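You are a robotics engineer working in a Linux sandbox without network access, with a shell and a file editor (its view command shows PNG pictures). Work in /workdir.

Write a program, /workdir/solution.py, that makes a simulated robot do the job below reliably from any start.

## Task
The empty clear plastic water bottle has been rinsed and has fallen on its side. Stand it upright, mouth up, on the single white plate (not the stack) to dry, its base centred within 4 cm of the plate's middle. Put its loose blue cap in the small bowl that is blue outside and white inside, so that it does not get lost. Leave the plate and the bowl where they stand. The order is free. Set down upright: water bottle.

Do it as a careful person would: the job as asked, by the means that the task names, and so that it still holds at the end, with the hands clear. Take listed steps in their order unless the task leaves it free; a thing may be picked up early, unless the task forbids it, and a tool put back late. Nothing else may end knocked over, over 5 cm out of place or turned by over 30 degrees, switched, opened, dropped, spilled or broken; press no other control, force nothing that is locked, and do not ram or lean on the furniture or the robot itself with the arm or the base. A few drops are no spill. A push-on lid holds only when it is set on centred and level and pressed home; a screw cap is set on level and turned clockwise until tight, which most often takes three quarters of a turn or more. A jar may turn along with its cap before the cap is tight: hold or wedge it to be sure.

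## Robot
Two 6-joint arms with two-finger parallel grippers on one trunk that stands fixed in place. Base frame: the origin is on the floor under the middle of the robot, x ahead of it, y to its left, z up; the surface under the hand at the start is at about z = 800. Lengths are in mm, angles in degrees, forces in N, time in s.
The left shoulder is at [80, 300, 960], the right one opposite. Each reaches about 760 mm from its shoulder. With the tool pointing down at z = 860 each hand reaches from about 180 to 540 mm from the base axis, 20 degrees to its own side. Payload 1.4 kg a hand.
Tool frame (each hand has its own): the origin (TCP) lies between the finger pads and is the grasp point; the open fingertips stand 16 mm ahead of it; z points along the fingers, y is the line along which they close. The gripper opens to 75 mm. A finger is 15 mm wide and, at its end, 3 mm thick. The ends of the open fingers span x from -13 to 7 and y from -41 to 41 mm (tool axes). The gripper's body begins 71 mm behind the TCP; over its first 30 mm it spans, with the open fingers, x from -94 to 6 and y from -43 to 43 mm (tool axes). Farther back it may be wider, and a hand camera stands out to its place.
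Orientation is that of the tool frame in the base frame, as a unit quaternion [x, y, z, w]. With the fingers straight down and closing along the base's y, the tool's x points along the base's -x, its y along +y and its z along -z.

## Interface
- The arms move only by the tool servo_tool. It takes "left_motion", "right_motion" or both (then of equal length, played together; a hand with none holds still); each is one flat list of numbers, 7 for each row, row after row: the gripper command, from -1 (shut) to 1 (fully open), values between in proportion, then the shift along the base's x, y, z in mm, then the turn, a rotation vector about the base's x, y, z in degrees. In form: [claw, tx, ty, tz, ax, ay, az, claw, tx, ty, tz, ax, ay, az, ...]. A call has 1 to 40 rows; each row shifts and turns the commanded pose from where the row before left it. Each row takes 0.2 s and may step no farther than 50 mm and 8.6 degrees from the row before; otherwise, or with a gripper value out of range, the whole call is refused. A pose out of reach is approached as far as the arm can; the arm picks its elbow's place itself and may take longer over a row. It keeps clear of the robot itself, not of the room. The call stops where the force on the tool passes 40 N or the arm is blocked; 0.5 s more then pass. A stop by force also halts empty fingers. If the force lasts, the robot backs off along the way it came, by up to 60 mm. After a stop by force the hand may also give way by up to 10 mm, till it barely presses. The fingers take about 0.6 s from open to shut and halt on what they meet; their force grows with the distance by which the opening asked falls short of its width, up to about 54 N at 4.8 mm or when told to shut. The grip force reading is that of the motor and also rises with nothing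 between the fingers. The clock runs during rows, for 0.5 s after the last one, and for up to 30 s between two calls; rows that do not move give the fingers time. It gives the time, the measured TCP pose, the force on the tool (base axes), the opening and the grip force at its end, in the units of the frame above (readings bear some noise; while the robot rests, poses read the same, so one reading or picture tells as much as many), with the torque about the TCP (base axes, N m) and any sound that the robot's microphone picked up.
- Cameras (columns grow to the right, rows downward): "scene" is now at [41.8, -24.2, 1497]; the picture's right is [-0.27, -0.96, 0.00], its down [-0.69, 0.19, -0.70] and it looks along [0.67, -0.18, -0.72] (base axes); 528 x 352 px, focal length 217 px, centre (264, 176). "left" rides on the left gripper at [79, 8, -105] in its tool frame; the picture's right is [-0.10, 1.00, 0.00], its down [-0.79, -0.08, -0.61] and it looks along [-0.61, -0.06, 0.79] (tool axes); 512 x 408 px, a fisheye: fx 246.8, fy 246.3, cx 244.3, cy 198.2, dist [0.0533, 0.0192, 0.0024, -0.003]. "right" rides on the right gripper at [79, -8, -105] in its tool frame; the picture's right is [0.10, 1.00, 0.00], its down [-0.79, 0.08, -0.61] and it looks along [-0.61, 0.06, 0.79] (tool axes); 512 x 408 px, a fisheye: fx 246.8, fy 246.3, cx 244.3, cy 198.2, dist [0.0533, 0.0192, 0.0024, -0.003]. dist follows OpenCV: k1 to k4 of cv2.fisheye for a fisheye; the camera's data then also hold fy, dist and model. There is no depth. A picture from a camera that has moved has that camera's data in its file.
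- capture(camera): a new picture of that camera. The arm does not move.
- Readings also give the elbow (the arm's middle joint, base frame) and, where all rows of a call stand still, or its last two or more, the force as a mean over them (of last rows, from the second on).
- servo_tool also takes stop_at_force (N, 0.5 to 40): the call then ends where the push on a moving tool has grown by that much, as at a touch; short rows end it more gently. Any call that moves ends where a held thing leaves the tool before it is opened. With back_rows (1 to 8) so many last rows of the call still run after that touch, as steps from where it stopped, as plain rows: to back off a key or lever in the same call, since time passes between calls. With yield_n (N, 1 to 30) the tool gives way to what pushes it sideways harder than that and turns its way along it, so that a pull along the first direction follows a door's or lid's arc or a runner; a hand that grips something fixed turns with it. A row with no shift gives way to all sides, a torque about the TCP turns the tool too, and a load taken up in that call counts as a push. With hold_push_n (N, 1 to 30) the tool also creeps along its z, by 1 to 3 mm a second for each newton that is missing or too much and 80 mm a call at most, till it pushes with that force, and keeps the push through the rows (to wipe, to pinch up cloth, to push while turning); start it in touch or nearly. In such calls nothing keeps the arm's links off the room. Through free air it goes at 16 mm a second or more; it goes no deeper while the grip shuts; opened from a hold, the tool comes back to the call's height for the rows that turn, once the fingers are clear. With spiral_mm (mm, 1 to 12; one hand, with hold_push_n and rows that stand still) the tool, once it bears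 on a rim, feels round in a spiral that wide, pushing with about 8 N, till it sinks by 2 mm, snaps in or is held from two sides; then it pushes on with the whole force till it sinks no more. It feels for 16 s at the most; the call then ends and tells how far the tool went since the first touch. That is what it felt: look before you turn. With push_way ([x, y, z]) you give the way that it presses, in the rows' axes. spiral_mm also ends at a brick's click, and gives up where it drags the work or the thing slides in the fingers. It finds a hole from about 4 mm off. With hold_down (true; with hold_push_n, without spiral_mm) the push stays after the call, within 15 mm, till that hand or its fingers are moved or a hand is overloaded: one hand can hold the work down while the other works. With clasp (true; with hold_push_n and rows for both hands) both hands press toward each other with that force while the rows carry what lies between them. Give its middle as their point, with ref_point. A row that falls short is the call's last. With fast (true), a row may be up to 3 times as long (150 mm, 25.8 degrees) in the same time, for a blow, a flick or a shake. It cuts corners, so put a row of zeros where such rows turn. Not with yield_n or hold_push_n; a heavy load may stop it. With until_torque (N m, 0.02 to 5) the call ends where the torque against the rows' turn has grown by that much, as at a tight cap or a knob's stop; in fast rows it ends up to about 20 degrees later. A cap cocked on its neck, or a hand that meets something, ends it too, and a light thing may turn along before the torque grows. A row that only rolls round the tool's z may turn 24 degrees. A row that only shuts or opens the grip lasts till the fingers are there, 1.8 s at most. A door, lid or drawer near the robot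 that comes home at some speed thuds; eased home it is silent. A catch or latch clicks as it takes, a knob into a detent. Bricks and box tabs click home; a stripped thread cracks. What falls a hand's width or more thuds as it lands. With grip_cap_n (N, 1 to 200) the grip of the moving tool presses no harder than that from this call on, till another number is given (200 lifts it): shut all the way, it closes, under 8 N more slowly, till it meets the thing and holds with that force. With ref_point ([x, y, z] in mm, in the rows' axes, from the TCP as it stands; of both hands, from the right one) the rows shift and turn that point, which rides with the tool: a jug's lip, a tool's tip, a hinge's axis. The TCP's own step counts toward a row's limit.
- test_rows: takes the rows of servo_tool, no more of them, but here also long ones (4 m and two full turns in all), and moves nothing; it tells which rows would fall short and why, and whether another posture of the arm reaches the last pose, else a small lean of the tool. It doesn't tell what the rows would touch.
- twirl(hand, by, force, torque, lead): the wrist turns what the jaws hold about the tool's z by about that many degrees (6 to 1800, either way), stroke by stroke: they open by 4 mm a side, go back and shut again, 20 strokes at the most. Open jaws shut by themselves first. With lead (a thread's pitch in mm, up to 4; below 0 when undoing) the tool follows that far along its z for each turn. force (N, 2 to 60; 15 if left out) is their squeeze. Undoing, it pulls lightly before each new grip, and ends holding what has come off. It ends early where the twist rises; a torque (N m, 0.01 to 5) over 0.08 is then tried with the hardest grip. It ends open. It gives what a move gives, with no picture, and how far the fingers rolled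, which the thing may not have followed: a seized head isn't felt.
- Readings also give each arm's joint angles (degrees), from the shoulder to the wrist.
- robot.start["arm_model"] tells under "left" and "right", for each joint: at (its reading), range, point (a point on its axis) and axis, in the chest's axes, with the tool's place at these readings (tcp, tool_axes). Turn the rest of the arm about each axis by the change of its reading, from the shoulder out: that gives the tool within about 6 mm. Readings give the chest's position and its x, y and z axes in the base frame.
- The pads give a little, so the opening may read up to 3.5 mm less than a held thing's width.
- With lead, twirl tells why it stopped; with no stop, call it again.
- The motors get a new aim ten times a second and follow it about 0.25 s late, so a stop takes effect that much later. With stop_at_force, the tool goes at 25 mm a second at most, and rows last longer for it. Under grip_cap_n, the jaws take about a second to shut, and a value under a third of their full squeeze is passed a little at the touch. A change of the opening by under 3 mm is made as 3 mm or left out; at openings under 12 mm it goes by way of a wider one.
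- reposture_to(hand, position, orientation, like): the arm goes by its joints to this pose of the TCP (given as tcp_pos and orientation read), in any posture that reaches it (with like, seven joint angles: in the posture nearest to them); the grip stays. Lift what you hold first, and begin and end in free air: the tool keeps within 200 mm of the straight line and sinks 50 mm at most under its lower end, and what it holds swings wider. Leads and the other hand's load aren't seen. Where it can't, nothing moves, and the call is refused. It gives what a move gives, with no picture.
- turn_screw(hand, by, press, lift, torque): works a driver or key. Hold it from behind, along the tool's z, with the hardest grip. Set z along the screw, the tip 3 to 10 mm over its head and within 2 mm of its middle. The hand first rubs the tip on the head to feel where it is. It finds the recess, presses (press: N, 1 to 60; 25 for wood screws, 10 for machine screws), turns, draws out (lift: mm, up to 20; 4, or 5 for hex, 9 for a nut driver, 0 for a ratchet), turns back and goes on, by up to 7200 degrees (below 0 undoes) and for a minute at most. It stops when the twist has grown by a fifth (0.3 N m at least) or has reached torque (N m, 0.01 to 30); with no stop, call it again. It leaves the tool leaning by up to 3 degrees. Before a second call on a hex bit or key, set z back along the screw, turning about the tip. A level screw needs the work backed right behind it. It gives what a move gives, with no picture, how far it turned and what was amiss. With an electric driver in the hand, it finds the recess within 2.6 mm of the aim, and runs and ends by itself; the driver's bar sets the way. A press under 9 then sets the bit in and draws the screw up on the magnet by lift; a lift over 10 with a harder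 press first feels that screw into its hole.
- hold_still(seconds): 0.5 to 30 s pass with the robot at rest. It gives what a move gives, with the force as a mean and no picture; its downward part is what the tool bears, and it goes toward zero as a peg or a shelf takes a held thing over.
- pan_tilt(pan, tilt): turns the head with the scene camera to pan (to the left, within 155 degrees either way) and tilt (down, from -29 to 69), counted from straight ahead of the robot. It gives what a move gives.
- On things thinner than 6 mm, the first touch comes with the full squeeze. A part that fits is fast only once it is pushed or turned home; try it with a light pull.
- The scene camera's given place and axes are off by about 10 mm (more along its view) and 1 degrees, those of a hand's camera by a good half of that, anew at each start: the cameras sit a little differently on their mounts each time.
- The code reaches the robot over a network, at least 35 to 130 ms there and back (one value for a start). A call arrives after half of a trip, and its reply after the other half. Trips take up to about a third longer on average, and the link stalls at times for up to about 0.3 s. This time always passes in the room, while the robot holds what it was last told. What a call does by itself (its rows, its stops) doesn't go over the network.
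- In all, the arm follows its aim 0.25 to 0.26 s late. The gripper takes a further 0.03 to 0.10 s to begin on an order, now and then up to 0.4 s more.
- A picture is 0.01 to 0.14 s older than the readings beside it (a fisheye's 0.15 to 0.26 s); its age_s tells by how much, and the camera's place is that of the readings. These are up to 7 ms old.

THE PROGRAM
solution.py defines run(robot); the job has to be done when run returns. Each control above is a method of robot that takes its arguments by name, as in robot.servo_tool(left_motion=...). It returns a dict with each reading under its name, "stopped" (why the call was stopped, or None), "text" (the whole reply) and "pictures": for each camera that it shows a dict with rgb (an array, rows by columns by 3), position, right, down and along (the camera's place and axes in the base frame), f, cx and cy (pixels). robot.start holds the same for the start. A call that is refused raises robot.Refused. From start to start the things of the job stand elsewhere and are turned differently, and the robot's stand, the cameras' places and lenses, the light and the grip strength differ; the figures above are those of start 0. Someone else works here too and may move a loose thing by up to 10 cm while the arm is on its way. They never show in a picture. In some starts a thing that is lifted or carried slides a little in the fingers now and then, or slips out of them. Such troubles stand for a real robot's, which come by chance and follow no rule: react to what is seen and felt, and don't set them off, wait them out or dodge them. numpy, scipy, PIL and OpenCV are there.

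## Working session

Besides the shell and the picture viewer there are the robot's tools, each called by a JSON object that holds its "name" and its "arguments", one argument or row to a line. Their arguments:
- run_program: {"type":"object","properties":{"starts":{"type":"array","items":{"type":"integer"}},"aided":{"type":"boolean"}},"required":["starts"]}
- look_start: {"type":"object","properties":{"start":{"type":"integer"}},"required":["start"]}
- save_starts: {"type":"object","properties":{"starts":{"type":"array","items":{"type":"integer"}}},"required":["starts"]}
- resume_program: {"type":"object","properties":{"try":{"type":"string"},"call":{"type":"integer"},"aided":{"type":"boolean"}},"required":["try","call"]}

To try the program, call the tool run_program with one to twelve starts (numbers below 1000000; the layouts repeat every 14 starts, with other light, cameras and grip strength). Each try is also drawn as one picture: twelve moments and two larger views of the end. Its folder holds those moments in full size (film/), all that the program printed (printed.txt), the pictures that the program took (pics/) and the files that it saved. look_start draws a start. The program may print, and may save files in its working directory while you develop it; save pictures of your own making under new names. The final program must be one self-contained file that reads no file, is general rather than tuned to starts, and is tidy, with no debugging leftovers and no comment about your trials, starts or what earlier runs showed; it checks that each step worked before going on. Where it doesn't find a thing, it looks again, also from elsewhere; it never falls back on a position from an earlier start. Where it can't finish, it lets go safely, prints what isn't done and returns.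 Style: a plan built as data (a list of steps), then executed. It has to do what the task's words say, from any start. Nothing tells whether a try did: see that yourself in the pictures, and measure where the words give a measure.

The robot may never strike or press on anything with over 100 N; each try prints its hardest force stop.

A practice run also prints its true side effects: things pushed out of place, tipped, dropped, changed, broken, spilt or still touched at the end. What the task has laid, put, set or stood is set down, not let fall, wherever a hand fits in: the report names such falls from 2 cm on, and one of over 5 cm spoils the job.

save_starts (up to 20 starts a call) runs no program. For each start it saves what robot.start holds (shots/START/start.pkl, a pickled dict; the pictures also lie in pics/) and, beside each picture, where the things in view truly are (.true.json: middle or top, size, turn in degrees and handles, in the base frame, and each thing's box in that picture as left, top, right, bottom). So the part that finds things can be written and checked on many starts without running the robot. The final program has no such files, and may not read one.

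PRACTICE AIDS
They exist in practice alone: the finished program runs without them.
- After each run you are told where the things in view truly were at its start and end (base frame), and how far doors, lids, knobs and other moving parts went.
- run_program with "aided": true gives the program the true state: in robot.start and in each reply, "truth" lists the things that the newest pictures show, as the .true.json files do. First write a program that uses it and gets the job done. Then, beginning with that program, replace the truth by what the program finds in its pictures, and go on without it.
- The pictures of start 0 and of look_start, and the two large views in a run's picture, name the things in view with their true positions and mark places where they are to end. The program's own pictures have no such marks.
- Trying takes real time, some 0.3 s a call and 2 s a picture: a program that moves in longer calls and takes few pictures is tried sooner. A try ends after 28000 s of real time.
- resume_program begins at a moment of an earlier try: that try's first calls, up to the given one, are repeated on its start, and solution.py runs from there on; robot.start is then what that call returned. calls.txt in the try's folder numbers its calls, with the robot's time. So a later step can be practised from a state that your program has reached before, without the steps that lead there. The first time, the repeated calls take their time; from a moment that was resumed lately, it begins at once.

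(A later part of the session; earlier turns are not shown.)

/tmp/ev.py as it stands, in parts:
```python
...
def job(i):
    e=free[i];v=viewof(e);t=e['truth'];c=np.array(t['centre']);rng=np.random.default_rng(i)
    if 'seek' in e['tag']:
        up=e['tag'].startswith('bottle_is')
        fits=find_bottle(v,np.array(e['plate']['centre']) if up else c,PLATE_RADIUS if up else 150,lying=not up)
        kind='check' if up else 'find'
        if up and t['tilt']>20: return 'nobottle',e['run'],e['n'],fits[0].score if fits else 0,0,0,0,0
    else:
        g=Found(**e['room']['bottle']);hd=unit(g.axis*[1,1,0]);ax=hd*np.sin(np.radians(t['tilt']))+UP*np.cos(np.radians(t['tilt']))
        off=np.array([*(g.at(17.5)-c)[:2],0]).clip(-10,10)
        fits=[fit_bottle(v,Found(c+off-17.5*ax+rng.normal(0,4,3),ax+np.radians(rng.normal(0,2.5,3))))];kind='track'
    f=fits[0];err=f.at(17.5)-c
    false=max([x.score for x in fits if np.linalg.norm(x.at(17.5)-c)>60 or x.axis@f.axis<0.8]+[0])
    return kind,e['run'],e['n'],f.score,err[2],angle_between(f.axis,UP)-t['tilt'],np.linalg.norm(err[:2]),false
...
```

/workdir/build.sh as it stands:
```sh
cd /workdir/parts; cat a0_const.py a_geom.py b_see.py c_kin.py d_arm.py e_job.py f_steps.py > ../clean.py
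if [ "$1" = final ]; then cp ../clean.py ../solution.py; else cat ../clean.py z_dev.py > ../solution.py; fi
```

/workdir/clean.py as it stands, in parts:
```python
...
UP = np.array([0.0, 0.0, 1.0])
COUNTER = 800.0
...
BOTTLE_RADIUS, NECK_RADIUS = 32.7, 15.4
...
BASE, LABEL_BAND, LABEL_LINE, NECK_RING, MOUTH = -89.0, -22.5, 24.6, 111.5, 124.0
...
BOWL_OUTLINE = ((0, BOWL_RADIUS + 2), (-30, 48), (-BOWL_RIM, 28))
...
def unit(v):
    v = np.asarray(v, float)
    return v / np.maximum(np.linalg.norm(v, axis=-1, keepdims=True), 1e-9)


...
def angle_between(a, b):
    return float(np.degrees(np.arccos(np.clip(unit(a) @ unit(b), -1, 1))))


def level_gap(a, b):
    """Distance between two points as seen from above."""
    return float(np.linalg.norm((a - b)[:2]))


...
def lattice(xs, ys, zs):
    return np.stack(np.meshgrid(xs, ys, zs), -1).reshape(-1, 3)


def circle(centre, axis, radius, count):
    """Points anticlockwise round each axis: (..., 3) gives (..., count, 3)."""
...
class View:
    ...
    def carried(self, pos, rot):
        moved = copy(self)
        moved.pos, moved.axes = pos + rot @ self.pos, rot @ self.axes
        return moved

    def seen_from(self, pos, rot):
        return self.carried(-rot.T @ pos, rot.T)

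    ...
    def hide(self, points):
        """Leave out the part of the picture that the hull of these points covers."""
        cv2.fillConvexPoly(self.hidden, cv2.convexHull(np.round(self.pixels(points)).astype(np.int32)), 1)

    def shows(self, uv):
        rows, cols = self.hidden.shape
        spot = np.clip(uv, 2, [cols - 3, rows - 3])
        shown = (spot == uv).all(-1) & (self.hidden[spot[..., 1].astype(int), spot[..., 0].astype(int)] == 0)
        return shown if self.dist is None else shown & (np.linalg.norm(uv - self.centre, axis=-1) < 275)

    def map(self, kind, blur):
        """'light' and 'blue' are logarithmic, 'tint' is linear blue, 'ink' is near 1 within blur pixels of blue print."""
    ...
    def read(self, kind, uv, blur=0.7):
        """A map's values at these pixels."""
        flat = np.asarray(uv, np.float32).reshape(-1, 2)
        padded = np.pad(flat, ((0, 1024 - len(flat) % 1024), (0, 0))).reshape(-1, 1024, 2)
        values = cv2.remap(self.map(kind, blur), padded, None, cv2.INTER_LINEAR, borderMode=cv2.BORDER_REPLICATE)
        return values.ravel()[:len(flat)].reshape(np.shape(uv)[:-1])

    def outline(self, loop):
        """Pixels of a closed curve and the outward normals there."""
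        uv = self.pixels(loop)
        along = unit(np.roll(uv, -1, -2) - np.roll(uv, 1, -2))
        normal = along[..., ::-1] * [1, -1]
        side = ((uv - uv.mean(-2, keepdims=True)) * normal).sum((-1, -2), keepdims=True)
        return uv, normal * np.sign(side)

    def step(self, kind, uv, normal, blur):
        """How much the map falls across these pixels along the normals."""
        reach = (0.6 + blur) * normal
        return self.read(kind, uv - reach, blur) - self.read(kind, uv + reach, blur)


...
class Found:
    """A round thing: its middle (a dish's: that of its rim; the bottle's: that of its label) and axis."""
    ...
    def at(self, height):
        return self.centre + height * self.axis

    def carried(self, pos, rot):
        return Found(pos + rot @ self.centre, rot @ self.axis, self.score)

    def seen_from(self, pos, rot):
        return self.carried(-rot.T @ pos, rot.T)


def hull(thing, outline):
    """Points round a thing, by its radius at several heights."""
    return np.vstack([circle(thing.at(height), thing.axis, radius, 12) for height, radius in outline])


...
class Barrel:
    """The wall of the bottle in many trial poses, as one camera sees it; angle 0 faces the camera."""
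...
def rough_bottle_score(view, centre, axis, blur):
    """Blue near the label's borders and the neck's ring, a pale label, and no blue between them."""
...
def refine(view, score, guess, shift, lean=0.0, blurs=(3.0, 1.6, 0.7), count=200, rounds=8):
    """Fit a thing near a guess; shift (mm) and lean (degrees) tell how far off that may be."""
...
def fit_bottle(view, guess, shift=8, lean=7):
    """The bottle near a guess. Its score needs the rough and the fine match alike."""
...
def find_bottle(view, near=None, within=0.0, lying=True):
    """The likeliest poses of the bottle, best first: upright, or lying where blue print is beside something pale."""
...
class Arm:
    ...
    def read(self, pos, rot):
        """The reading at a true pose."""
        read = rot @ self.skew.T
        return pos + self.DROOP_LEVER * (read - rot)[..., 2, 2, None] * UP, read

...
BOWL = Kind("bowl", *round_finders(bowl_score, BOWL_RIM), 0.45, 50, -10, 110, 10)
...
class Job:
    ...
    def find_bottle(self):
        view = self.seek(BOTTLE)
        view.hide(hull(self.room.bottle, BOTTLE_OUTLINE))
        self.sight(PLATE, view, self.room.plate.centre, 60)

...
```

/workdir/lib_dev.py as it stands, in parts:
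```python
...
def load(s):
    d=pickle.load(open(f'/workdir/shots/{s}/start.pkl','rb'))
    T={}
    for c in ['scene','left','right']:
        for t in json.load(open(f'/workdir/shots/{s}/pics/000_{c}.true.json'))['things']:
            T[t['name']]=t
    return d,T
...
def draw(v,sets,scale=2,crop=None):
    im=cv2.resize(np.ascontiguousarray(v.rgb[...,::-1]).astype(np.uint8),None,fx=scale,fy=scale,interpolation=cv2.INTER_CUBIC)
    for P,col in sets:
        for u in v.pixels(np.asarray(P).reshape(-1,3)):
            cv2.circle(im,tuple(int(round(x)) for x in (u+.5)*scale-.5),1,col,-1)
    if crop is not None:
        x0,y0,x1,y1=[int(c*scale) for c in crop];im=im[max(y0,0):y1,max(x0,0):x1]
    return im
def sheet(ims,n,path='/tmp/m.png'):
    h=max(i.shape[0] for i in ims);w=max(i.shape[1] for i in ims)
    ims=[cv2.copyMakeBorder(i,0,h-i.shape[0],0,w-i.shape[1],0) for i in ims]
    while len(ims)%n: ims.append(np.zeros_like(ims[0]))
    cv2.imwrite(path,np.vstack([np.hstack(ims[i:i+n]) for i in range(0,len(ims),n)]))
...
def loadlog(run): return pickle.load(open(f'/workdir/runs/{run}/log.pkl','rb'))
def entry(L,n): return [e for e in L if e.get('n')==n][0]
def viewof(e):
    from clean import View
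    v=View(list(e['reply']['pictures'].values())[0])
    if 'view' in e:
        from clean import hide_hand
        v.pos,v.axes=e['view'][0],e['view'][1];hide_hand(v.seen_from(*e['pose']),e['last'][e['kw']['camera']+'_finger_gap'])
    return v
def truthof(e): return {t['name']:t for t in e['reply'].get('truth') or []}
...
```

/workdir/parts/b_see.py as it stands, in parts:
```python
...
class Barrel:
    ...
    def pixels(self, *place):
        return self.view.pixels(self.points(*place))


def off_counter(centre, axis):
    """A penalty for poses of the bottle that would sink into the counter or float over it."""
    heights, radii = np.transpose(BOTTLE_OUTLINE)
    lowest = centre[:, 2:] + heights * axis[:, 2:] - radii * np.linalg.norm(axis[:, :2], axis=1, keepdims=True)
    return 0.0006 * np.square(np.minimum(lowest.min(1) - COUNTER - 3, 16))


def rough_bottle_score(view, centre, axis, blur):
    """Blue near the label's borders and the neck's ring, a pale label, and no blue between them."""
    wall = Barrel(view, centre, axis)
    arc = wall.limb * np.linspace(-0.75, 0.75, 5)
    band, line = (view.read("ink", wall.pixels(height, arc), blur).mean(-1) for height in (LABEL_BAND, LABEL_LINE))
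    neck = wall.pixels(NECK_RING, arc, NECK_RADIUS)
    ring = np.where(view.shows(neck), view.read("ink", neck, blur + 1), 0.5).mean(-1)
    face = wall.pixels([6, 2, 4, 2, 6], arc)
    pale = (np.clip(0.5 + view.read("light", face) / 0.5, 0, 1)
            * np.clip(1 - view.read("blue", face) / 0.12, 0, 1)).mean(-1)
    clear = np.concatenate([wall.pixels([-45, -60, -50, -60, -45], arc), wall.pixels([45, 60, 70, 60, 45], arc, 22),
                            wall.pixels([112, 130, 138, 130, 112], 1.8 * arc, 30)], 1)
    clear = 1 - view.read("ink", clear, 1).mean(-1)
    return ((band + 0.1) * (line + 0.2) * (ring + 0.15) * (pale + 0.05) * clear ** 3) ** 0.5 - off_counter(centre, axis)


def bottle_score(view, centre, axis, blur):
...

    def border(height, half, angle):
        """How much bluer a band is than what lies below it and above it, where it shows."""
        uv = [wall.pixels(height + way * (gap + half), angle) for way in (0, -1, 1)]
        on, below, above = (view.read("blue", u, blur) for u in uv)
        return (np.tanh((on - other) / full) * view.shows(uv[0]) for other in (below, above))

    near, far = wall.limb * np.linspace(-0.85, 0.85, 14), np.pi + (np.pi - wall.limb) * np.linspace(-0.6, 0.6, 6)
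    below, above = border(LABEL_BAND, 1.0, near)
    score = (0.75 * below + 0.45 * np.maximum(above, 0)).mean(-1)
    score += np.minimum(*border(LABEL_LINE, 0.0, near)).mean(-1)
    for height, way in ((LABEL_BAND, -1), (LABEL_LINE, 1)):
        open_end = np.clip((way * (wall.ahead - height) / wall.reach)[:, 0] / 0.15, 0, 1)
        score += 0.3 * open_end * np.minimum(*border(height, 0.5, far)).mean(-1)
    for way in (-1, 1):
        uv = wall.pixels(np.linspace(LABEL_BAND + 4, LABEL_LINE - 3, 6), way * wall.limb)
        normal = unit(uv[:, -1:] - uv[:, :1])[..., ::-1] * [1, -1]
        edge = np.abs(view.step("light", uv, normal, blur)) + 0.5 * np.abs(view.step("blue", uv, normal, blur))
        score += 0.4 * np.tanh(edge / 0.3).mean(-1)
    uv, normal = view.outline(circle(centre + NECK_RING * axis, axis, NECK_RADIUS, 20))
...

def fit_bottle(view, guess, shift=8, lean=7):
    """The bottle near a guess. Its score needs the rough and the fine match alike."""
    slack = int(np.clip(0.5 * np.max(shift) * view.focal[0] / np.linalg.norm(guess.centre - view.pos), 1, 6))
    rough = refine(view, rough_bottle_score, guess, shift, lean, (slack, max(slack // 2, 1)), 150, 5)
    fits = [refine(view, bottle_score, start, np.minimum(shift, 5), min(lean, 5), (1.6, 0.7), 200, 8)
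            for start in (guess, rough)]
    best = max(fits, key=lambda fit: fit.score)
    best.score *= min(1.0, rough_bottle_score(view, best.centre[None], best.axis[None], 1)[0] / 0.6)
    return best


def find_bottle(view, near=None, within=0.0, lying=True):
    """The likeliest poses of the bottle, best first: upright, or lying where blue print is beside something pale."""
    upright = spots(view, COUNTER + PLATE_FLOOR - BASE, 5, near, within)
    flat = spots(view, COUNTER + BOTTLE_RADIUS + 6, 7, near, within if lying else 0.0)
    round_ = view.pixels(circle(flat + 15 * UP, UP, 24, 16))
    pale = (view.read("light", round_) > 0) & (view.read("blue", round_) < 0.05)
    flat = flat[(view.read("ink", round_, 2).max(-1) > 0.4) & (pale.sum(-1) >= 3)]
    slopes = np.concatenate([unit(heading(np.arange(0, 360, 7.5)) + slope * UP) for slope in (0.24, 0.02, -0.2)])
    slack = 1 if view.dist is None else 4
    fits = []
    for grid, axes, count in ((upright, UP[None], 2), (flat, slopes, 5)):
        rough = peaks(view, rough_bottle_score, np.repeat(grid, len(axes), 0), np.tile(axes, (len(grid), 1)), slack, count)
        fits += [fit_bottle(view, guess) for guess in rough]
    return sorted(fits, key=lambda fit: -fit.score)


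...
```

View /tmp/m.png

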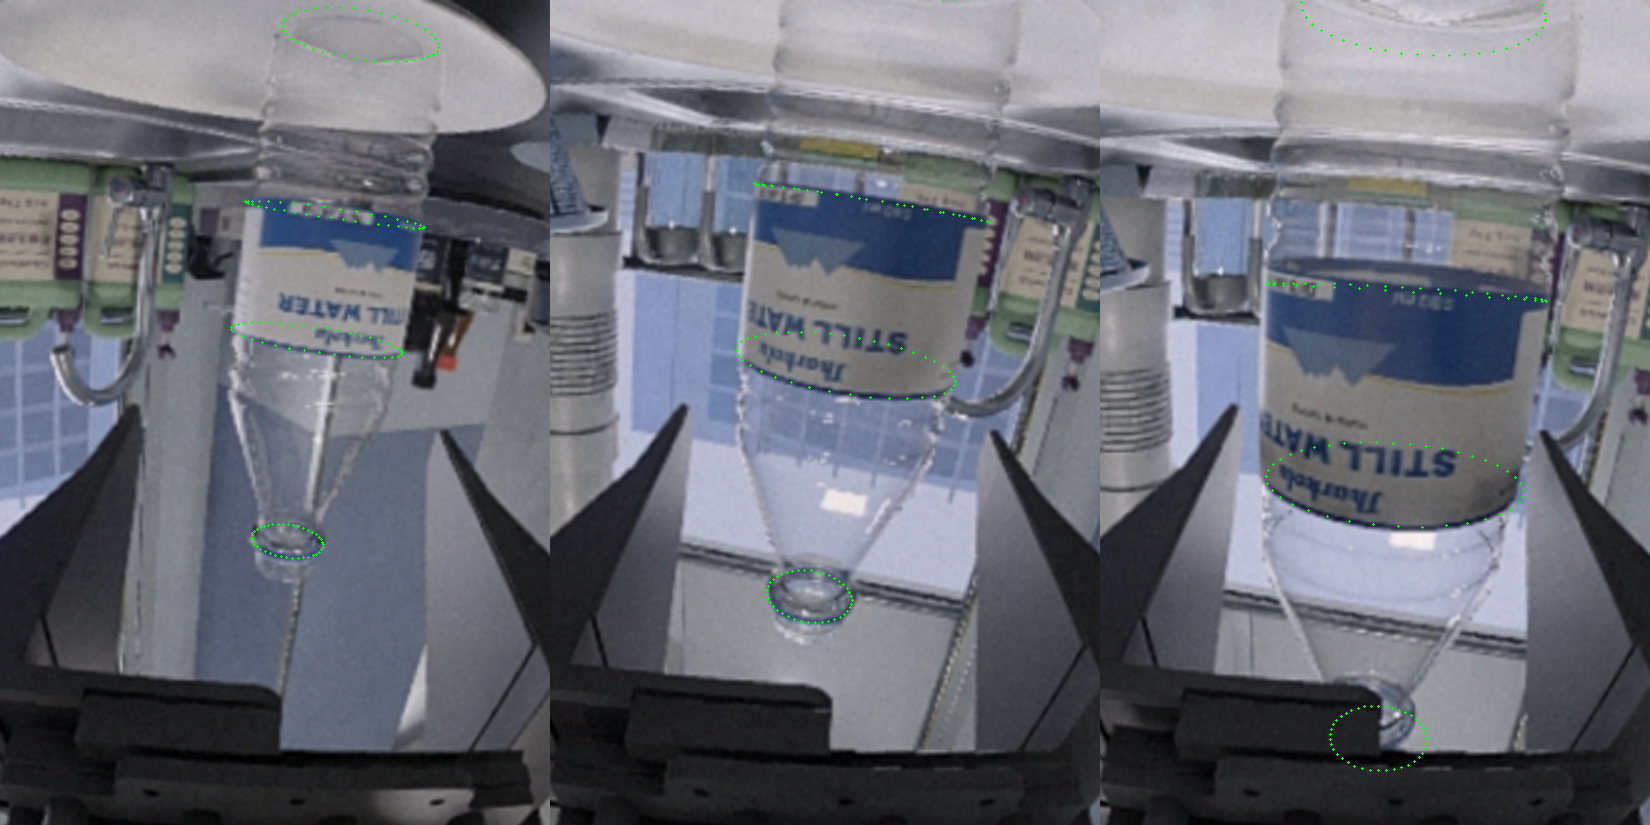

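```bash
cd /workdir && python3 - <<'E'
s=open('parts/b_see.py').read()
s=s.replace('''    def border(height, half, angle):
        """How much bluer a band is than what lies below it and above it, where it shows."""
        uv = [wall.pixels(height + way * (gap + half), angle) for way in (0, -1, 1)]
        on, below, above = (view.read("blue", u, blur) for u in uv)
''','''    def border(height, half, angle, dark=0.0):
        """How much bluer (and darker) a band is than what lies below it and above it, where it shows."""
        uv = [wall.pixels(height + way * (gap + half), angle) for way in (0, -1, 1)]
        on, below, above = (view.read("blue", u, blur) - dark * view.read("light", u, blur) for u in uv)
''')
s=s.replace('''    score += np.minimum(*border(LABEL_LINE, 0.0, near)).mean(-1)
''','''    below, above = border(LABEL_LINE, 0.0, near, 0.5)
    score += (0.4 * below + 0.6 * np.maximum(np.minimum(below, above), 0)).mean(-1)
''')
open('parts/b_see.py','w').write(s)
E
sh build.sh; python3 /tmp/ev.py
```

```text
nobottle 35 [0.09, 0.09, 0.1, 0.1, 0.11]
check 43 score q [0.66, 0.68, 0.82] z -1.7+-3.2 tilt 1.1+-0.6 xy 6.2 false [0.43, 0.43, 0.58, 0.6]
    008_start1 79 0.79 z 8.8 tilt 1.5 xy 11.1
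    008_start6 64 0.79 z 11.2 tilt 0.6 xy 10.2
find 49 score q [0.25, 0.3, 0.65] z -0.5+-2.5 tilt -0.3+-1.1 xy 5.3 false [0.25, 0.26, 0.28, 0.31]
    010_start29 35 0.17 z -6.7 tilt -10.9 xy 26.8
    010_start29 40 0.34 z -3.9 tilt -0.6 xy 8.1
    010_start35 69 0.10 z 6.0 tilt -26.5 xy 75.1
    010_start35 74 0.28 z -9.1 tilt -2.8 xy 2.9
    010_start35 150 0.31 z -2.0 tilt 1.1 xy 5.5
    010_start35 152 0.25 z -1.0 tilt 0.3 xy 5.4
    010_start35 154 0.29 z -1.4 tilt 0.4 xy 4.0
    010_start35 157 0.09 z 0.8 tilt 8.9 xy 49.2
    010_start35 162 0.35 z -0.8 tilt 0.9 xy 3.7
track 108 score q [0.21, 0.57, 0.75] z 1.2+-2.4 tilt -0.0+-1.1 xy 5.7 false [0.0, 0.0, 0.0, 0.0]
    008_start1 43 0.15 z 0.7 tilt 2.8 xy 5.6
    009_start20 49 0.82 z 8.6 tilt 0.2 xy 5.6
    010_start35 169 0.54 z 8.2 tilt 1.5 xy 18.8
    010_start35 172 0.21 z 1.5 tilt 10.0 xy 11.6
80 s
```

```bash
cd /workdir && python3 - <<'E'
s=open('parts/b_see.py').read()
s=s.replace('''    return 0.0006 * np.square(np.minimum(lowest.min(1) - COUNTER - 3, 16))
''','''    gap = lowest.min(1) - COUNTER
    return 0.001 * np.square(np.minimum(gap + 1, 0) + np.clip(gap - 14, 0, 12))
''')
open('parts/b_see.py','w').write(s)
E
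sh build.sh; python3 /tmp/ev.py
```

```text
nobottle 35 [0.08, 0.09, 0.11, 0.11, 0.13]
check 43 score q [0.66, 0.68, 0.82] z -1.7+-3.2 tilt 1.1+-0.5 xy 6.2 false [0.45, 0.45, 0.59, 0.62]
    008_start1 79 0.87 z 8.9 tilt 1.5 xy 11.2
    008_start6 64 0.90 z 11.2 tilt 0.6 xy 10.3
find 49 score q [0.25, 0.31, 0.65] z -1.3+-4.0 tilt -0.5+-1.3 xy 5.5 false [0.24, 0.25, 0.27, 0.32]
    010_start29 35 0.17 z -7.2 tilt -10.2 xy 26.0
    010_start29 37 0.76 z 1.0 tilt 3.8 xy 5.7
    010_start29 40 0.36 z -5.0 tilt -0.7 xy 8.7
    010_start35 32 0.44 z -13.0 tilt -2.7 xy 9.1
    010_start35 44 0.46 z -12.2 tilt -2.8 xy 12.6
    010_start35 56 0.44 z -11.9 tilt -2.6 xy 9.7
    010_start35 69 0.10 z 4.8 tilt -27.1 xy 73.7
    010_start35 71 0.80 z 2.8 tilt 3.9 xy 15.4
    010_start35 74 0.30 z -10.3 tilt -2.9 xy 2.3
    010_start35 150 0.31 z -1.0 tilt 0.8 xy 5.9
    010_start35 152 0.25 z -0.7 tilt 0.2 xy 5.6
    010_start35 154 0.29 z -0.8 tilt 0.4 xy 4.9
    010_start35 157 0.09 z 0.5 tilt 8.8 xy 49.0
track 108 score q [0.23, 0.58, 0.76] z 1.2+-2.6 tilt -0.0+-1.0 xy 5.7 false [0.0, 0.0, 0.0, 0.0]
    008_start1 43 0.16 z 0.7 tilt 2.6 xy 5.4
    009_start20 49 0.85 z 9.9 tilt 0.5 xy 5.3
    009_start20 52 0.87 z 8.2 tilt 0.3 xy 4.0
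    010_start35 172 0.23 z 2.7 tilt 8.3 xy 11.0
78 s
```

```bash
cd /workdir && cat > /tmp/ev2.py <<'E'
import sys,time,os;os.environ['OMP_NUM_THREADS']='1';sys.path.insert(0,'/workdir')
from lib_dev import *
import clean
from clean import *
from multiprocessing import Pool
cv2.setNumThreads(1)
np.set_printoptions(precision=1,suppress=True,linewidth=200)
free,held=pickle.load(open('/tmp/set.pkl','rb'))
P={}
def score(view, centre, axis, blur):
    wall = Barrel(view, centre, axis)
    pixel = wall.distance / view.focal[0]
    gap = (1.2 + 1.4 * blur) * pixel * np.minimum(wall.distance / wall.reach, 2)
    full = np.clip(0.22 / pixel / max(blur, 0.9), 0.07, 0.3)
    def border(height, half, angle, dark=0.0, kind='blue', k=1.0):
        uv = [wall.pixels(height + way * (gap + half), angle) for way in (0, -1, 1)]
        on, below, above = (view.read(kind, u, blur) - dark * view.read("light", u, blur) for u in uv)
        return (np.tanh((on - other) / full / k) * view.shows(uv[0]) for other in (below, above))
    near, far = wall.limb * np.linspace(-0.85, 0.85, 14), np.pi + (np.pi - wall.limb) * np.linspace(-0.6, 0.6, 6)
    below, above = border(LABEL_BAND, 1.0, near, P.get('bd',0), P.get('bk','blue'), P.get('k',1))
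    score = (0.75 * below + 0.45 * np.maximum(above, 0)).mean(-1)
    below, above = border(LABEL_LINE, 0.0, near, P.get('ld',0.5), P.get('lk','blue'))
    score += (P.get('lb',0.4) * below + (1-P.get('lb',0.4)) * np.maximum(np.minimum(below, above), P.get('lm',0))).mean(-1)
    for height, way in ((LABEL_BAND, -1), (LABEL_LINE, 1)):
        open_end = np.clip((way * (wall.ahead - height) / wall.reach)[:, 0] / 0.15, 0, 1)
        score += P.get('far',0.3) * open_end * np.minimum(*border(height, 0.5, far, P.get('fd',0))).mean(-1)
    for way in (-1, 1):
        uv = wall.pixels(np.linspace(LABEL_BAND + 4, LABEL_LINE - 3, 6), way * wall.limb)
        normal = unit(uv[:, -1:] - uv[:, :1])[..., ::-1] * [1, -1]
        edge = np.abs(view.step("light", uv, normal, blur)) + 0.5 * np.abs(view.step("blue", uv, normal, blur))
        score += P.get('side',0.4) * np.tanh(edge / 0.3).mean(-1)
    uv, normal = view.outline(circle(centre + NECK_RING * axis, axis, NECK_RADIUS, 20))
    on, out, within = (view.read("blue", u, blur)-P.get('rd',0)*view.read("light",u,blur) for u in (uv + way * (1.5 + 1.4 * blur) * normal for way in (0, 1, -1)))
    ring = 0.7 * np.tanh((on - out) / full) + 0.5 * np.tanh((on - within) / full)
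    return (score + (ring * view.shows(uv)).mean(-1)) / 3
def job(a):
    i,p=a;P.clear();P.update(p)
    e=free[i];v=viewof(e);t=e['truth'];c=np.array(t['centre']);rng=np.random.default_rng(i)
    nxt=[k for k in free[i:i+2] if k['room']['bottle']];g=Found(**nxt[-1]['room']['bottle']);hd=unit(g.axis*[1,1,0]);ax=hd*np.sin(np.radians(t['tilt']))+UP*np.cos(np.radians(t['tilt']))
    off=np.array([*(g.at(17.5)-c)[:2],0]).clip(-10,10);ray=unit(c-v.pos)
    f=max((refine(v,score,Found(c+off-17.5*ax+d*ray,ax),6,4,(1.6,0.7),200,8) for d in (-10,0,10,25)),key=lambda f:f.score)
    return f.score,(f.at(17.5)-c)[2],angle_between(f.axis,UP)-t['tilt']
if __name__=='__main__':
    bad={('010_start29',35),('010_start35',69),('010_start35',157),('008_start1',43),('010_start35',71),('010_start29',37)}
    ok=[i for i,e in enumerate(free) if (e['run'],e['n']) not in bad and e['run']>='009']
    A=[i for i in ok if 'find_bottle' in free[i]['tag']];B=[i for i in ok if 'seek' not in free[i]['tag']][2::3]
    with Pool(2) as pool:
      for p in sys.argv[1:]:
        out=''
        for S in (A,B):
            a=np.array(pool.map(job,[(i,eval(f'dict({p})')) for i in S]))
            out+=' | q %s z %.1f+-%.1f max %.0f tilt %.1f+-%.1f'%(np.quantile(a[:,0],[0,.1,.5]).round(2).tolist(),a[:,1].mean(),a[:,1].std(),abs(a[:,1]).max(),a[:,2].mean(),a[:,2].std())
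        print(p,out,flush=True)
E
python3 /tmp/ev2.py "" "ld=0,lb=0,lm=-1" "bk='tint'" "bk='tint',k=2" "k=2" "bd=0.3" "side=0.7" "fd=0.4" "rd=0.4" "ld=1" "bk='tint',bd=0.3,fd=0.4,rd=0.4"
```

```text
  | q [0.36, 0.42, 0.65] z -4.2+-9.4 max 29 tilt -1.0+-1.6 | q [0.15, 0.2, 0.28] z -9.8+-12.8 max 27 tilt 1.1+-5.0
ld=0,lb=0,lm=-1  | q [0.37, 0.41, 0.56] z -4.2+-8.8 max 27 tilt -0.6+-2.1 | q [0.15, 0.17, 0.23] z -3.9+-14.0 max 27 tilt -0.5+-4.2
bk='tint'  | q [0.36, 0.42, 0.67] z -3.5+-7.7 max 26 tilt -0.9+-1.3 | q [0.15, 0.2, 0.29] z -7.8+-15.9 max 37 tilt 0.1+-4.6
bk='tint',k=2  | q [0.31, 0.37, 0.61] z -1.5+-4.8 max 24 tilt -0.6+-1.0 | q [0.15, 0.19, 0.26] z -6.1+-14.3 max 28 tilt -0.1+-5.0
k=2  | q [0.31, 0.37, 0.59] z -4.6+-8.8 max 27 tilt -0.9+-1.6 | q [0.15, 0.19, 0.28] z -8.8+-14.7 max 40 tilt 1.0+-3.6
bd=0.3  | q [0.4, 0.44, 0.64] z -3.9+-9.4 max 28 tilt -1.0+-1.6 | q [0.17, 0.2, 0.3] z -9.8+-14.4 max 38 tilt -0.3+-4.6
side=0.7  | q [0.45, 0.51, 0.76] z -5.8+-10.3 max 36 tilt -0.6+-3.0 | q [0.26, 0.33, 0.46] z -7.1+-14.1 max 26 tilt -0.9+-5.3
fd=0.4  | q [0.36, 0.43, 0.66] z -3.9+-8.4 max 27 tilt -0.7+-1.8 | q [0.15, 0.21, 0.28] z -7.2+-14.0 max 27 tilt 0.3+-4.0
rd=0.4  | q [0.37, 0.49, 0.72] z -5.5+-10.5 max 27 tilt -0.7+-2.0 | q [0.16, 0.2, 0.29] z -10.6+-14.6 max 31 tilt 1.5+-3.6
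ld=1  | q [0.36, 0.43, 0.68] z -3.8+-8.8 max 27 tilt -1.0+-1.5 | q [0.15, 0.2, 0.29] z -10.0+-15.0 max 39 tilt 0.2+-4.4
bk='tint',bd=0.3,fd=0.4,rd=0.4  | q [0.41, 0.49, 0.74] z -4.0+-8.5 max 28 tilt -0.1+-2.4 | q [0.17, 0.21, 0.3] z -13.3+-12.8 max 39 tilt 1.6+-4.8
```

```bash
cd /workdir && sed -i "s/nxt=\[k for k in free\[i:i+2\]/nxt=[k for k in free[i:i+(2 if 'seek' in e['tag'] else 1)]/" /tmp/ev2.py && python3 /tmp/ev2.py "" "bk='tint',k=2" "bk='tint',k=3" "bk='tint',k=2,ld=1" "bk='tint',k=2,fd=0.4" "bk='tint',k=2,lk='tint'" "bk='tint',k=2,rd=0.3" "bk='tint',k=2,ld=1,fd=0.5,lb=0.6" "bk='tint',k=2,ld=1,fd=0.5,lb=0.2"
```

```text
  | q [0.36, 0.42, 0.65] z -4.2+-9.4 max 29 tilt -1.0+-1.6 | q [0.54, 0.58, 0.7] z 1.1+-2.5 max 7 tilt -0.1+-0.5
bk='tint',k=2  | q [0.31, 0.37, 0.61] z -1.5+-4.8 max 24 tilt -0.6+-1.0 | q [0.47, 0.51, 0.62] z 0.9+-2.6 max 7 tilt -0.0+-0.5
bk='tint',k=3  | q [0.29, 0.34, 0.57] z -1.4+-5.5 max 33 tilt -0.6+-1.2 | q [0.4, 0.47, 0.57] z 0.9+-2.7 max 9 tilt -0.0+-0.6
bk='tint',k=2,ld=1  | q [0.32, 0.39, 0.65] z -1.2+-5.3 max 32 tilt -0.5+-1.1 | q [0.5, 0.55, 0.62] z 0.9+-2.6 max 7 tilt -0.0+-0.5
bk='tint',k=2,fd=0.4  | q [0.31, 0.37, 0.62] z -1.5+-5.6 max 33 tilt -0.5+-1.3 | q [0.41, 0.51, 0.62] z 1.0+-2.7 max 9 tilt 0.2+-0.7
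bk='tint',k=2,lk='tint'  | q [0.32, 0.38, 0.63] z -1.5+-4.6 max 23 tilt -0.6+-1.0 | q [0.34, 0.51, 0.6] z 0.4+-2.6 max 7 tilt -0.0+-0.5
bk='tint',k=2,rd=0.3  | q [0.31, 0.42, 0.67] z -2.6+-6.6 max 26 tilt -0.2+-2.0 | q [0.41, 0.52, 0.62] z 1.0+-2.8 max 9 tilt 0.1+-0.8
bk='tint',k=2,ld=1,fd=0.5,lb=0.6  | q [0.32, 0.4, 0.68] z -1.5+-5.3 max 31 tilt -0.5+-1.2 | q [0.38, 0.56, 0.64] z 0.3+-2.7 max 7 tilt 0.1+-0.6
bk='tint',k=2,ld=1,fd=0.5,lb=0.2  | q [0.33, 0.38, 0.64] z -1.7+-5.9 max 32 tilt -0.1+-2.0 | q [0.35, 0.54, 0.61] z 1.0+-2.7 max 9 tilt -0.0+-0.5
```

```bash
cd /workdir && python3 - <<'E'
s=open('parts/b_see.py').read()
a=s.index('    def border(height, half, angle');b=s.index('    for way in (-1, 1):\n        uv = wall.pixels(np.linspace')
s=s[:a]+'''    def border(height, half, angle, **weights):
        """How much a band stands out, in a mix of maps, from what lies below it and above it, where it shows."""
        uv = np.stack([wall.pixels(height + way * (gap + half), angle) for way in (0, -1, 1)])
        on, below, above = sum(weight * view.read(kind, uv, blur) for kind, weight in weights.items())
        return (np.tanh((on - other) / full) * view.shows(uv[0]) for other in (below, above))

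    near, far = wall.limb * np.linspace(-0.85, 0.85, 14), np.pi + (np.pi - wall.limb) * np.linspace(-0.6, 0.6, 6)
    below, above = border(LABEL_BAND, 1.0, near, tint=0.5)
    score = (0.9 * below + 0.5 * np.maximum(above, 0)).mean(-1)
    below, above = border(LABEL_LINE, 0.0, near, blue=1, light=-1)
    score += (0.4 * below + 0.6 * np.maximum(np.minimum(below, above), 0)).mean(-1)
    for height, way in ((LABEL_BAND, -1), (LABEL_LINE, 1)):
        open_end = np.clip((way * (wall.ahead - height) / wall.reach)[:, 0] / 0.15, 0, 1)
        score += 0.3 * open_end * np.minimum(*border(height, 0.5, far, blue=1)).mean(-1)
'''+s[b:]
s=s.replace("np.minimum(gap + 1, 0) + np.clip(gap - 14, 0, 12)","np.minimum(gap, 0) + np.clip(gap - 14, 0, 12)")
s=s.replace("(line + 0.2)","(line + 0.3)")
open('parts/b_see.py','w').write(s)
E
sh build.sh; python3 /tmp/ev.py
```

```text
nobottle 35 [0.11, 0.11, 0.12, 0.12, 0.13]
check 43 score q [0.65, 0.68, 0.82] z -1.7+-3.2 tilt 1.2+-0.6 xy 6.2 false [0.49, 0.49, 0.62, 0.66]
    008_start1 79 0.87 z 8.9 tilt 1.2 xy 11.1
    008_start6 64 0.87 z 11.2 tilt 0.6 xy 10.4
find 49 score q [0.27, 0.33, 0.68] z -0.4+-2.7 tilt -0.3+-1.0 xy 5.4 false [0.24, 0.25, 0.27, 0.34]
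    010_start29 35 0.16 z -9.5 tilt -9.2 xy 19.6
    010_start29 37 0.77 z 0.5 tilt 3.6 xy 5.8
    010_start35 69 0.11 z 4.8 tilt -26.7 xy 73.7
    010_start35 74 0.33 z -10.2 tilt -2.6 xy 8.9
    010_start35 150 0.34 z -0.5 tilt 0.8 xy 6.3
    010_start35 152 0.27 z 0.4 tilt 0.2 xy 6.7
    010_start35 154 0.30 z -0.1 tilt 0.5 xy 5.6
    010_start35 157 0.11 z 1.9 tilt 9.0 xy 49.4
track 108 score q [0.53, 0.57, 0.72] z 1.2+-2.6 tilt -0.1+-0.6 xy 5.7 false [0.0, 0.0, 0.0, 0.0]
    008_start1 43 0.19 z 0.4 tilt 2.9 xy 5.7
    009_start20 49 0.82 z 9.2 tilt 0.2 xy 5.4
    010_start35 172 0.10 z -6.4 tilt 1.9 xy 14.0
87 s
```

```bash
cd /workdir && cat > /tmp/st.py <<'E'
import sys;sys.path.insert(0,'/workdir')
from lib_dev import *
from clean import *
np.set_printoptions(precision=2,suppress=True,linewidth=200)
free,held=pickle.load(open('/tmp/set.pkl','rb'))
rows=[]
for e in free+held:
    v=viewof(e)
    if e['load']: b=Found(**e['load']).carried(*e['pose']);k='held'
    elif 'seek' not in e['tag']: b=Found(**e['room']['bottle']);k='track'
    elif 'bottle_is' in e['tag'] and e['truth']['tilt']<5 and e['room']['bottle']: b=Found(**e['room']['bottle']);k='check'
    else: continue
    w=Barrel(v,b.centre[None],b.axis[None]);f=w.pixels([6,2,4,2,6],w.limb*np.linspace(-.75,.75,5))
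    rows.append((k,np.median(v.read('light',f)),np.median(v.read('blue',f))))
for k in ('track','check','held'):
    a=np.array([r[1:] for r in rows if r[0]==k]);print(k,len(a),'light',np.quantile(a[:,0],[0,.05,.25,.5,.95]),'blue',np.quantile(a[:,1],[0,.05,.5,.75,.95,1]))
    print(a[np.argsort(a[:,0])[:12]].T)
E
python3 /tmp/st.py
```

```text
track 108 light [0.02 0.3  0.4  0.45 0.61] blue [-0.13 -0.09 -0.06 -0.05 -0.02  0.02]
[[ 0.02  0.09  0.11  0.27  0.29  0.3   0.3   0.31  0.32  0.32  0.32  0.34]
 [-0.03 -0.06 -0.06 -0.04 -0.06 -0.03 -0.   -0.08 -0.05 -0.02 -0.07 -0.  ]]
check 43 light [0.05 0.14 0.19 0.23 0.33] blue [-0.1  -0.1  -0.06 -0.05 -0.03  0.01]
[[ 0.05  0.14  0.14  0.14  0.15  0.16  0.17  0.17  0.18  0.18  0.18  0.19]
 [-0.05 -0.06 -0.05 -0.05 -0.03 -0.05  0.01 -0.06 -0.06 -0.03 -0.06 -0.06]]
held 136 light [-0.11 -0.03  0.06  0.13  0.45] blue [-0.1  -0.08 -0.06 -0.05 -0.03  0.06]
[[-0.11 -0.07 -0.05 -0.04 -0.04 -0.04 -0.04 -0.03 -0.01 -0.01  0.    0.  ]
 [-0.05 -0.07 -0.05 -0.04  0.04 -0.07 -0.08 -0.04 -0.04 -0.04 -0.04  0.06]]
```

```bash
cd /workdir && cat > /tmp/t1.py <<'E'
import sys;sys.path.insert(0,'/workdir')
from lib_dev import *
from clean import *
np.set_printoptions(precision=1,suppress=True,linewidth=200)
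L=loadlog('010_start35');f=Found(**entry(L,166)['room']['bottle'])
for n in (166,169,172):
    e=entry(L,n);v=viewof(e);c=np.array(truthof(e)['water bottle']['centre']);g=f
    for lean in (2,7):
        f=fit_bottle(v,g,8,lean);print(n,lean,round(f.score,2),f.at(17.5)-c,round(angle_between(f.axis,UP),1),f.seen_from(*e['pose']).at(22),rough_bottle_score(v,f.centre[None],f.axis[None],1)[0])
E
python3 /tmp/t1.py
```

```text
166 2 0.71 [-12.8   7.7   0.9] 0.6 [ -6.8  11.7 103.4] 0.9178388714790344
166 7 0.71 [-13.2   7.6   0.8] 0.5 [ -6.6  11.7 103.1] 0.9185165762901306
169 2 0.66 [-19.7   9.8   6.3] 0.3 [ 7.7  1.9 50.4] 0.7979050874710083
169 7 0.66 [-19.9   9.8   6.2] 0.2 [ 7.8  2.  50.3] 0.7952015995979309
172 2 0.52 [-14.4   8.1   7. ] 1.0 [-3.  0. 11.] 0.60289067029953
172 7 0.08 [-14.7  10.   -4.6] 8.2 [ 8.7  1.7 12.3] 0.13447395967809606
```

```bash
cd /workdir && python3 - <<'E'
s=open('parts/b_see.py').read()
a=s.index('def fit_bottle');b=s.index('def find_bottle')
s=s[:a]+'''def fit_bottle(view, guess, lean=3):
    """The bottle near a guess. Its score needs the rough and the fine match alike."""
    slack = int(np.clip(4 * view.focal[0] / np.linalg.norm(guess.centre - view.pos), 1, 6))
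    rough = refine(view, rough_bottle_score, guess, 8, lean, (slack, max(slack // 2, 1)), 150, 5)
    fits = [refine(view, bottle_score, start, 5, min(lean, 5), blurs)
            for start, blurs in ((guess, (1 + slack / 3, 1.3, 0.7)), (rough, (1.6, 0.7)))]
    for fit in fits:
        fit.score *= np.clip(rough_bottle_score(view, fit.centre[None], fit.axis[None], 1)[0] / 0.6, 0, 1)
    return max(fits, key=lambda fit: fit.score)


'''+s[b:]
s=s.replace("fits += [fit_bottle(view, guess) for guess in rough]","fits += [fit_bottle(view, guess, lean=7) for guess in rough]")
open('parts/b_see.py','w').write(s)
E
sh build.sh; sed -i 's/rng.normal(0,2.5,3)/rng.normal(0,1.5,3)/' /tmp/ev.py; python3 /tmp/ev.py
```

```text
nobottle 35 [0.11, 0.12, 0.12, 0.13, 0.13]
check 43 score q [0.65, 0.68, 0.82] z -1.7+-3.2 tilt 1.2+-0.6 xy 6.1 false [0.49, 0.49, 0.62, 0.66]
    008_start1 79 0.87 z 8.9 tilt 1.2 xy 11.1
    008_start6 64 0.87 z 11.2 tilt 0.6 xy 10.4
find 49 score q [0.27, 0.33, 0.68] z -0.4+-2.7 tilt -0.3+-1.0 xy 5.4 false [0.24, 0.25, 0.27, 0.34]
    010_start29 35 0.16 z -9.5 tilt -9.2 xy 19.6
    010_start35 69 0.12 z 5.1 tilt -26.8 xy 73.9
    010_start35 74 0.33 z -10.2 tilt -2.6 xy 8.9
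    010_start35 150 0.35 z -1.1 tilt 0.8 xy 6.1
    010_start35 152 0.27 z 1.0 tilt 0.5 xy 7.1
    010_start35 154 0.30 z -0.1 tilt 0.5 xy 5.6
    010_start35 157 0.11 z 1.9 tilt 9.0 xy 49.4
track 108 score q [0.52, 0.57, 0.72] z 1.2+-2.6 tilt -0.1+-0.6 xy 5.8 false [0.0, 0.0, 0.0, 0.0]
    008_start1 43 0.18 z 0.7 tilt 2.7 xy 5.5
    009_start20 49 0.82 z 9.2 tilt 0.1 xy 5.4
107 s
```

```bash
cd /workdir && cat > /tmp/ev3.py <<'E'
import sys,time,os,glob;os.environ['OMP_NUM_THREADS']='1';sys.path.insert(0,'/workdir')
from lib_dev import *
from clean import *
from multiprocessing import Pool
cv2.setNumThreads(1)
np.set_printoptions(precision=0,suppress=True,linewidth=200)
def job(run):
    L=loadlog(run);out=[]
    for e in L[1:]:
        if e['name']=='capture' and e['kw']['camera']=='scene' and 'survey' in e['tag']:
            v=viewof(e);t=truthof(e).get('water bottle')
            if not t: continue
            b=BOWL.find(v);v.hide(hull(b[0],BOWL_OUTLINE))
            fits=find_bottle(v);c=np.array(t['centre']);d=[level_gap(f.at(17.5),c) for f in fits]
            k=[i for i,x in enumerate(d) if x<60]
            out.append(f"{run} {e['n']} tilt {t['tilt']} rank {k[0] if k else None} true {fits[k[0]].score if k else 0:.2f} err {fits[k[0]].at(17.5)-c if k else ''} false {max([f.score for f,x in zip(fits,d) if x>=60]+[0]):.2f}")
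    return out
if __name__=='__main__':
    runs=[p.split('/')[-2] for p in sorted(glob.glob('/workdir/runs/0*/log.pkl')) if p.split('/')[-2]>='008']
    with Pool(2) as p:
        for o in p.map(job,runs): print('\n'.join(o))
E
python3 /tmp/ev3.py
```

```text
008_start0 4 tilt 89 rank 0 true 0.62 err [-24. -14.  -4.] false 0.32
008_start0 21 tilt 89 rank 0 true 0.83 err [-18. -15.  -4.] false 0.13
008_start0 37 tilt 89 rank 0 true 0.95 err [-28. -11.  -3.] false 0.17
008_start0 51 tilt 89 rank 0 true 0.66 err [-23. -13.  -4.] false 0.25
008_start1 4 tilt 103 rank 0 true 0.63 err [ 3.  2. -6.] false 0.13
008_start1 48 tilt 103 rank 0 true 0.45 err [ 1.  4. -7.] false 0.13
008_start2 4 tilt 87 rank 0 true 0.68 err [ 2. -8. -1.] false 0.11
008_start4 4 tilt 88 rank 0 true 0.82 err [ 8. -2.  1.] false 0.50
008_start5 4 tilt 86 rank 0 true 0.66 err [ -0.  19. -10.] false 0.13
008_start6 4 tilt 91 rank 0 true 0.69 err [-25.  12.   3.] false 0.11
009_start14 4 tilt 89 rank 0 true 0.84 err [-11.  -7.   4.] false 0.25
009_start15 4 tilt 103 rank 0 true 0.61 err [20.  7. -6.] false 0.11
009_start16 4 tilt 87 rank 0 true 0.66 err [-1. 15. -6.] false 0.09
009_start17 4 tilt 91 rank 0 true 0.79 err [-9.  4. 14.] false 0.15
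009_start18 4 tilt 88 rank 0 true 0.84 err [ 5. -9.  5.] false 0.39
009_start19 4 tilt 86 rank 0 true 0.78 err [23.  1.  3.] false 0.14
009_start20 4 tilt 91 rank 3 true 0.09 err [-14.  24.  77.] false 0.10
009_start20 16 tilt 91 rank 0 true 0.55 err [-2.  4.  3.] false 0.10
009_start21 4 tilt 105 rank 0 true 0.53 err [10. 15. -3.] false 0.13
009_start22 4 tilt 90 rank 0 true 0.50 err [10. -4. -1.] false 0.23
009_start22 24 tilt 90 rank 0 true 0.84 err [11.  2. -5.] false 0.23
009_start22 40 tilt 90 rank 0 true 0.82 err [ 7. -8. -4.] false 0.12
009_start22 58 tilt 90 rank 0 true 0.53 err [10. -4. -1.] false 0.23
009_start25 4 tilt 91 rank 0 true 0.84 err [  1. -19.   7.] false 0.19
009_start26 4 tilt 106 rank 0 true 0.72 err [-11. -10. -10.] false 0.10
009_start26 52 tilt 81 rank 0 true 0.90 err [-11. -10.  -4.] false 0.13
009_start26 69 tilt 91 rank 0 true 0.77 err [-26.  -9.   1.] false 0.13
009_start27 4 tilt 91 rank 0 true 0.72 err [-1. 12. 11.] false 0.17
010_start22 4 tilt 90 rank 0 true 0.45 err [ 9. -4. -1.] false 0.31
010_start26 4 tilt 106 rank 0 true 0.77 err [-11. -10. -10.] false 0.10
010_start28 4 tilt 89 rank 0 true 0.52 err [ 4. -5. -2.] false 0.18
010_start29 4 tilt 103 rank 1 true 0.10 err [-40.  24.  68.] false 0.11
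010_start30 4 tilt 87 rank 0 true 0.69 err [19. 18.  2.] false 0.10
010_start31 4 tilt 91 rank 0 true 0.81 err [ 4. -6. -1.] false 0.14
010_start32 4 tilt 88 rank 0 true 0.78 err [-14.   9.  -6.] false 0.28
010_start33 4 tilt 86 rank 0 true 0.74 err [25.  9. -4.] false 0.19
010_start34 4 tilt 91 rank 0 true 0.64 err [-2. -1. 12.] false 0.17
010_start35 4 tilt 106 rank 0 true 0.49 err [ 17.   7. -10.] false 0.25
010_start35 40 tilt 106 rank 0 true 0.48 err [ 19.   8. -10.] false 0.12
010_start35 52 tilt 106 rank 0 true 0.61 err [14.  8. -8.] false 0.11
010_start35 64 tilt 106 rank 0 true 0.39 err [ 22.   7. -11.] false 0.12
010_start35 143 tilt 0 rank 0 true 0.51 err [ 23.  10. -46.] false 0.12
010_start36 4 tilt 90 rank 0 true 0.58 err [25. -7.  7.] false 0.10
010_start39 4 tilt 91 rank 0 true 0.83 err [ 7. -4. 10.] false 0.14
```

```bash
cd /workdir && cat > /tmp/t2.py <<'E'
import sys;sys.path.insert(0,'/workdir')
from lib_dev import *
from clean import *
np.set_printoptions(precision=2,suppress=True,linewidth=200)
ims=[]
for run in ('009_start20','010_start29'):
    e=entry(loadlog(run),4);v=viewof(e);t=truthof(e)['water bottle'];c=np.array(t['centre']);ax=np.array([0,-1,0])*np.sin(np.radians(t['tilt']))+UP*np.cos(np.radians(t['tilt']))
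    fs=sorted((fit_bottle(v,Found(c-17.5*ax+d,ax),7) for d in lattice([-30,-15,0,15,30],[-20,0,20],[0])),key=lambda f:-f.score);f=fs[0]
    print(run,f.score,f.at(17.5)-c,rough_bottle_score(v,f.centre[None],f.axis[None],1))
    r=v.pixels(circle(f.centre+15*UP,UP,24,16));print(v.read('ink',r,2).max(),((v.read('light',r)>0)&(v.read('blue',r)<0.05)).sum())
    for g in find_bottle(v)[:7]: print('  ',round(g.score,2),g.centre,g.axis)
    u=v.pixels(c);ims.append(draw(v,[(np.vstack([circle(f.at(h),f.axis,r,10) for h,r in ((LABEL_BAND,32),(LABEL_LINE,32),(NECK_RING,15))]),(0,255,0))],6,(u[0]-60,u[1]-40,u[0]+60,u[1]+40)))
sheet(ims,2)
E
python3 /tmp/t2.py
```

```text
009_start20 0.39976663371925375 [0.83 3.97 6.98] [0.26]
0.99783367 11
   0.39 [532.32 153.67 840.11] [ 0.24 -0.96 -0.16]
   0.36 [ 492.15 -241.81  895.69] [0.46 0.04 0.89]
   0.33 [ 496.99 -233.83  890.95] [ 0.43 -0.37  0.82]
   0.26 [ 502.7  -246.67  834.94] [-0.76  0.65  0.  ]
   0.26 [ 500.34 -246.    836.86] [-0.75  0.66  0.02]
   0.19 [ 513.47 -237.44  836.71] [-0.84  0.54 -0.1 ]
   0.18 [ 513.99 -231.97  835.22] [-0.86  0.5  -0.06]
010_start29 0.2908348355292009 [-27.58   6.84  -4.61] [0.31]
0.9952742 10
   0.21 [ 390.4  -197.32  844.42] [ 0.35 -0.93  0.14]
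   0.2 [ 430.33 -192.44  839.38] [ 0.18 -0.98  0.09]
   0.2 [ 422.53 -204.1   839.46] [-0.2  -0.98  0.07]
   0.18 [514.47 128.65 832.63] [-0.22 -0.98  0.01]
   0.17 [ 416.07 -323.79  896.32] [ 0.35 -0.28  0.89]
   0.12 [ 448.8  -281.98  838.53] [-0.32  0.94 -0.14]
   0.04 [ 680.96 -249.09  902.9 ] [ 0.16 -0.09  0.98]
```

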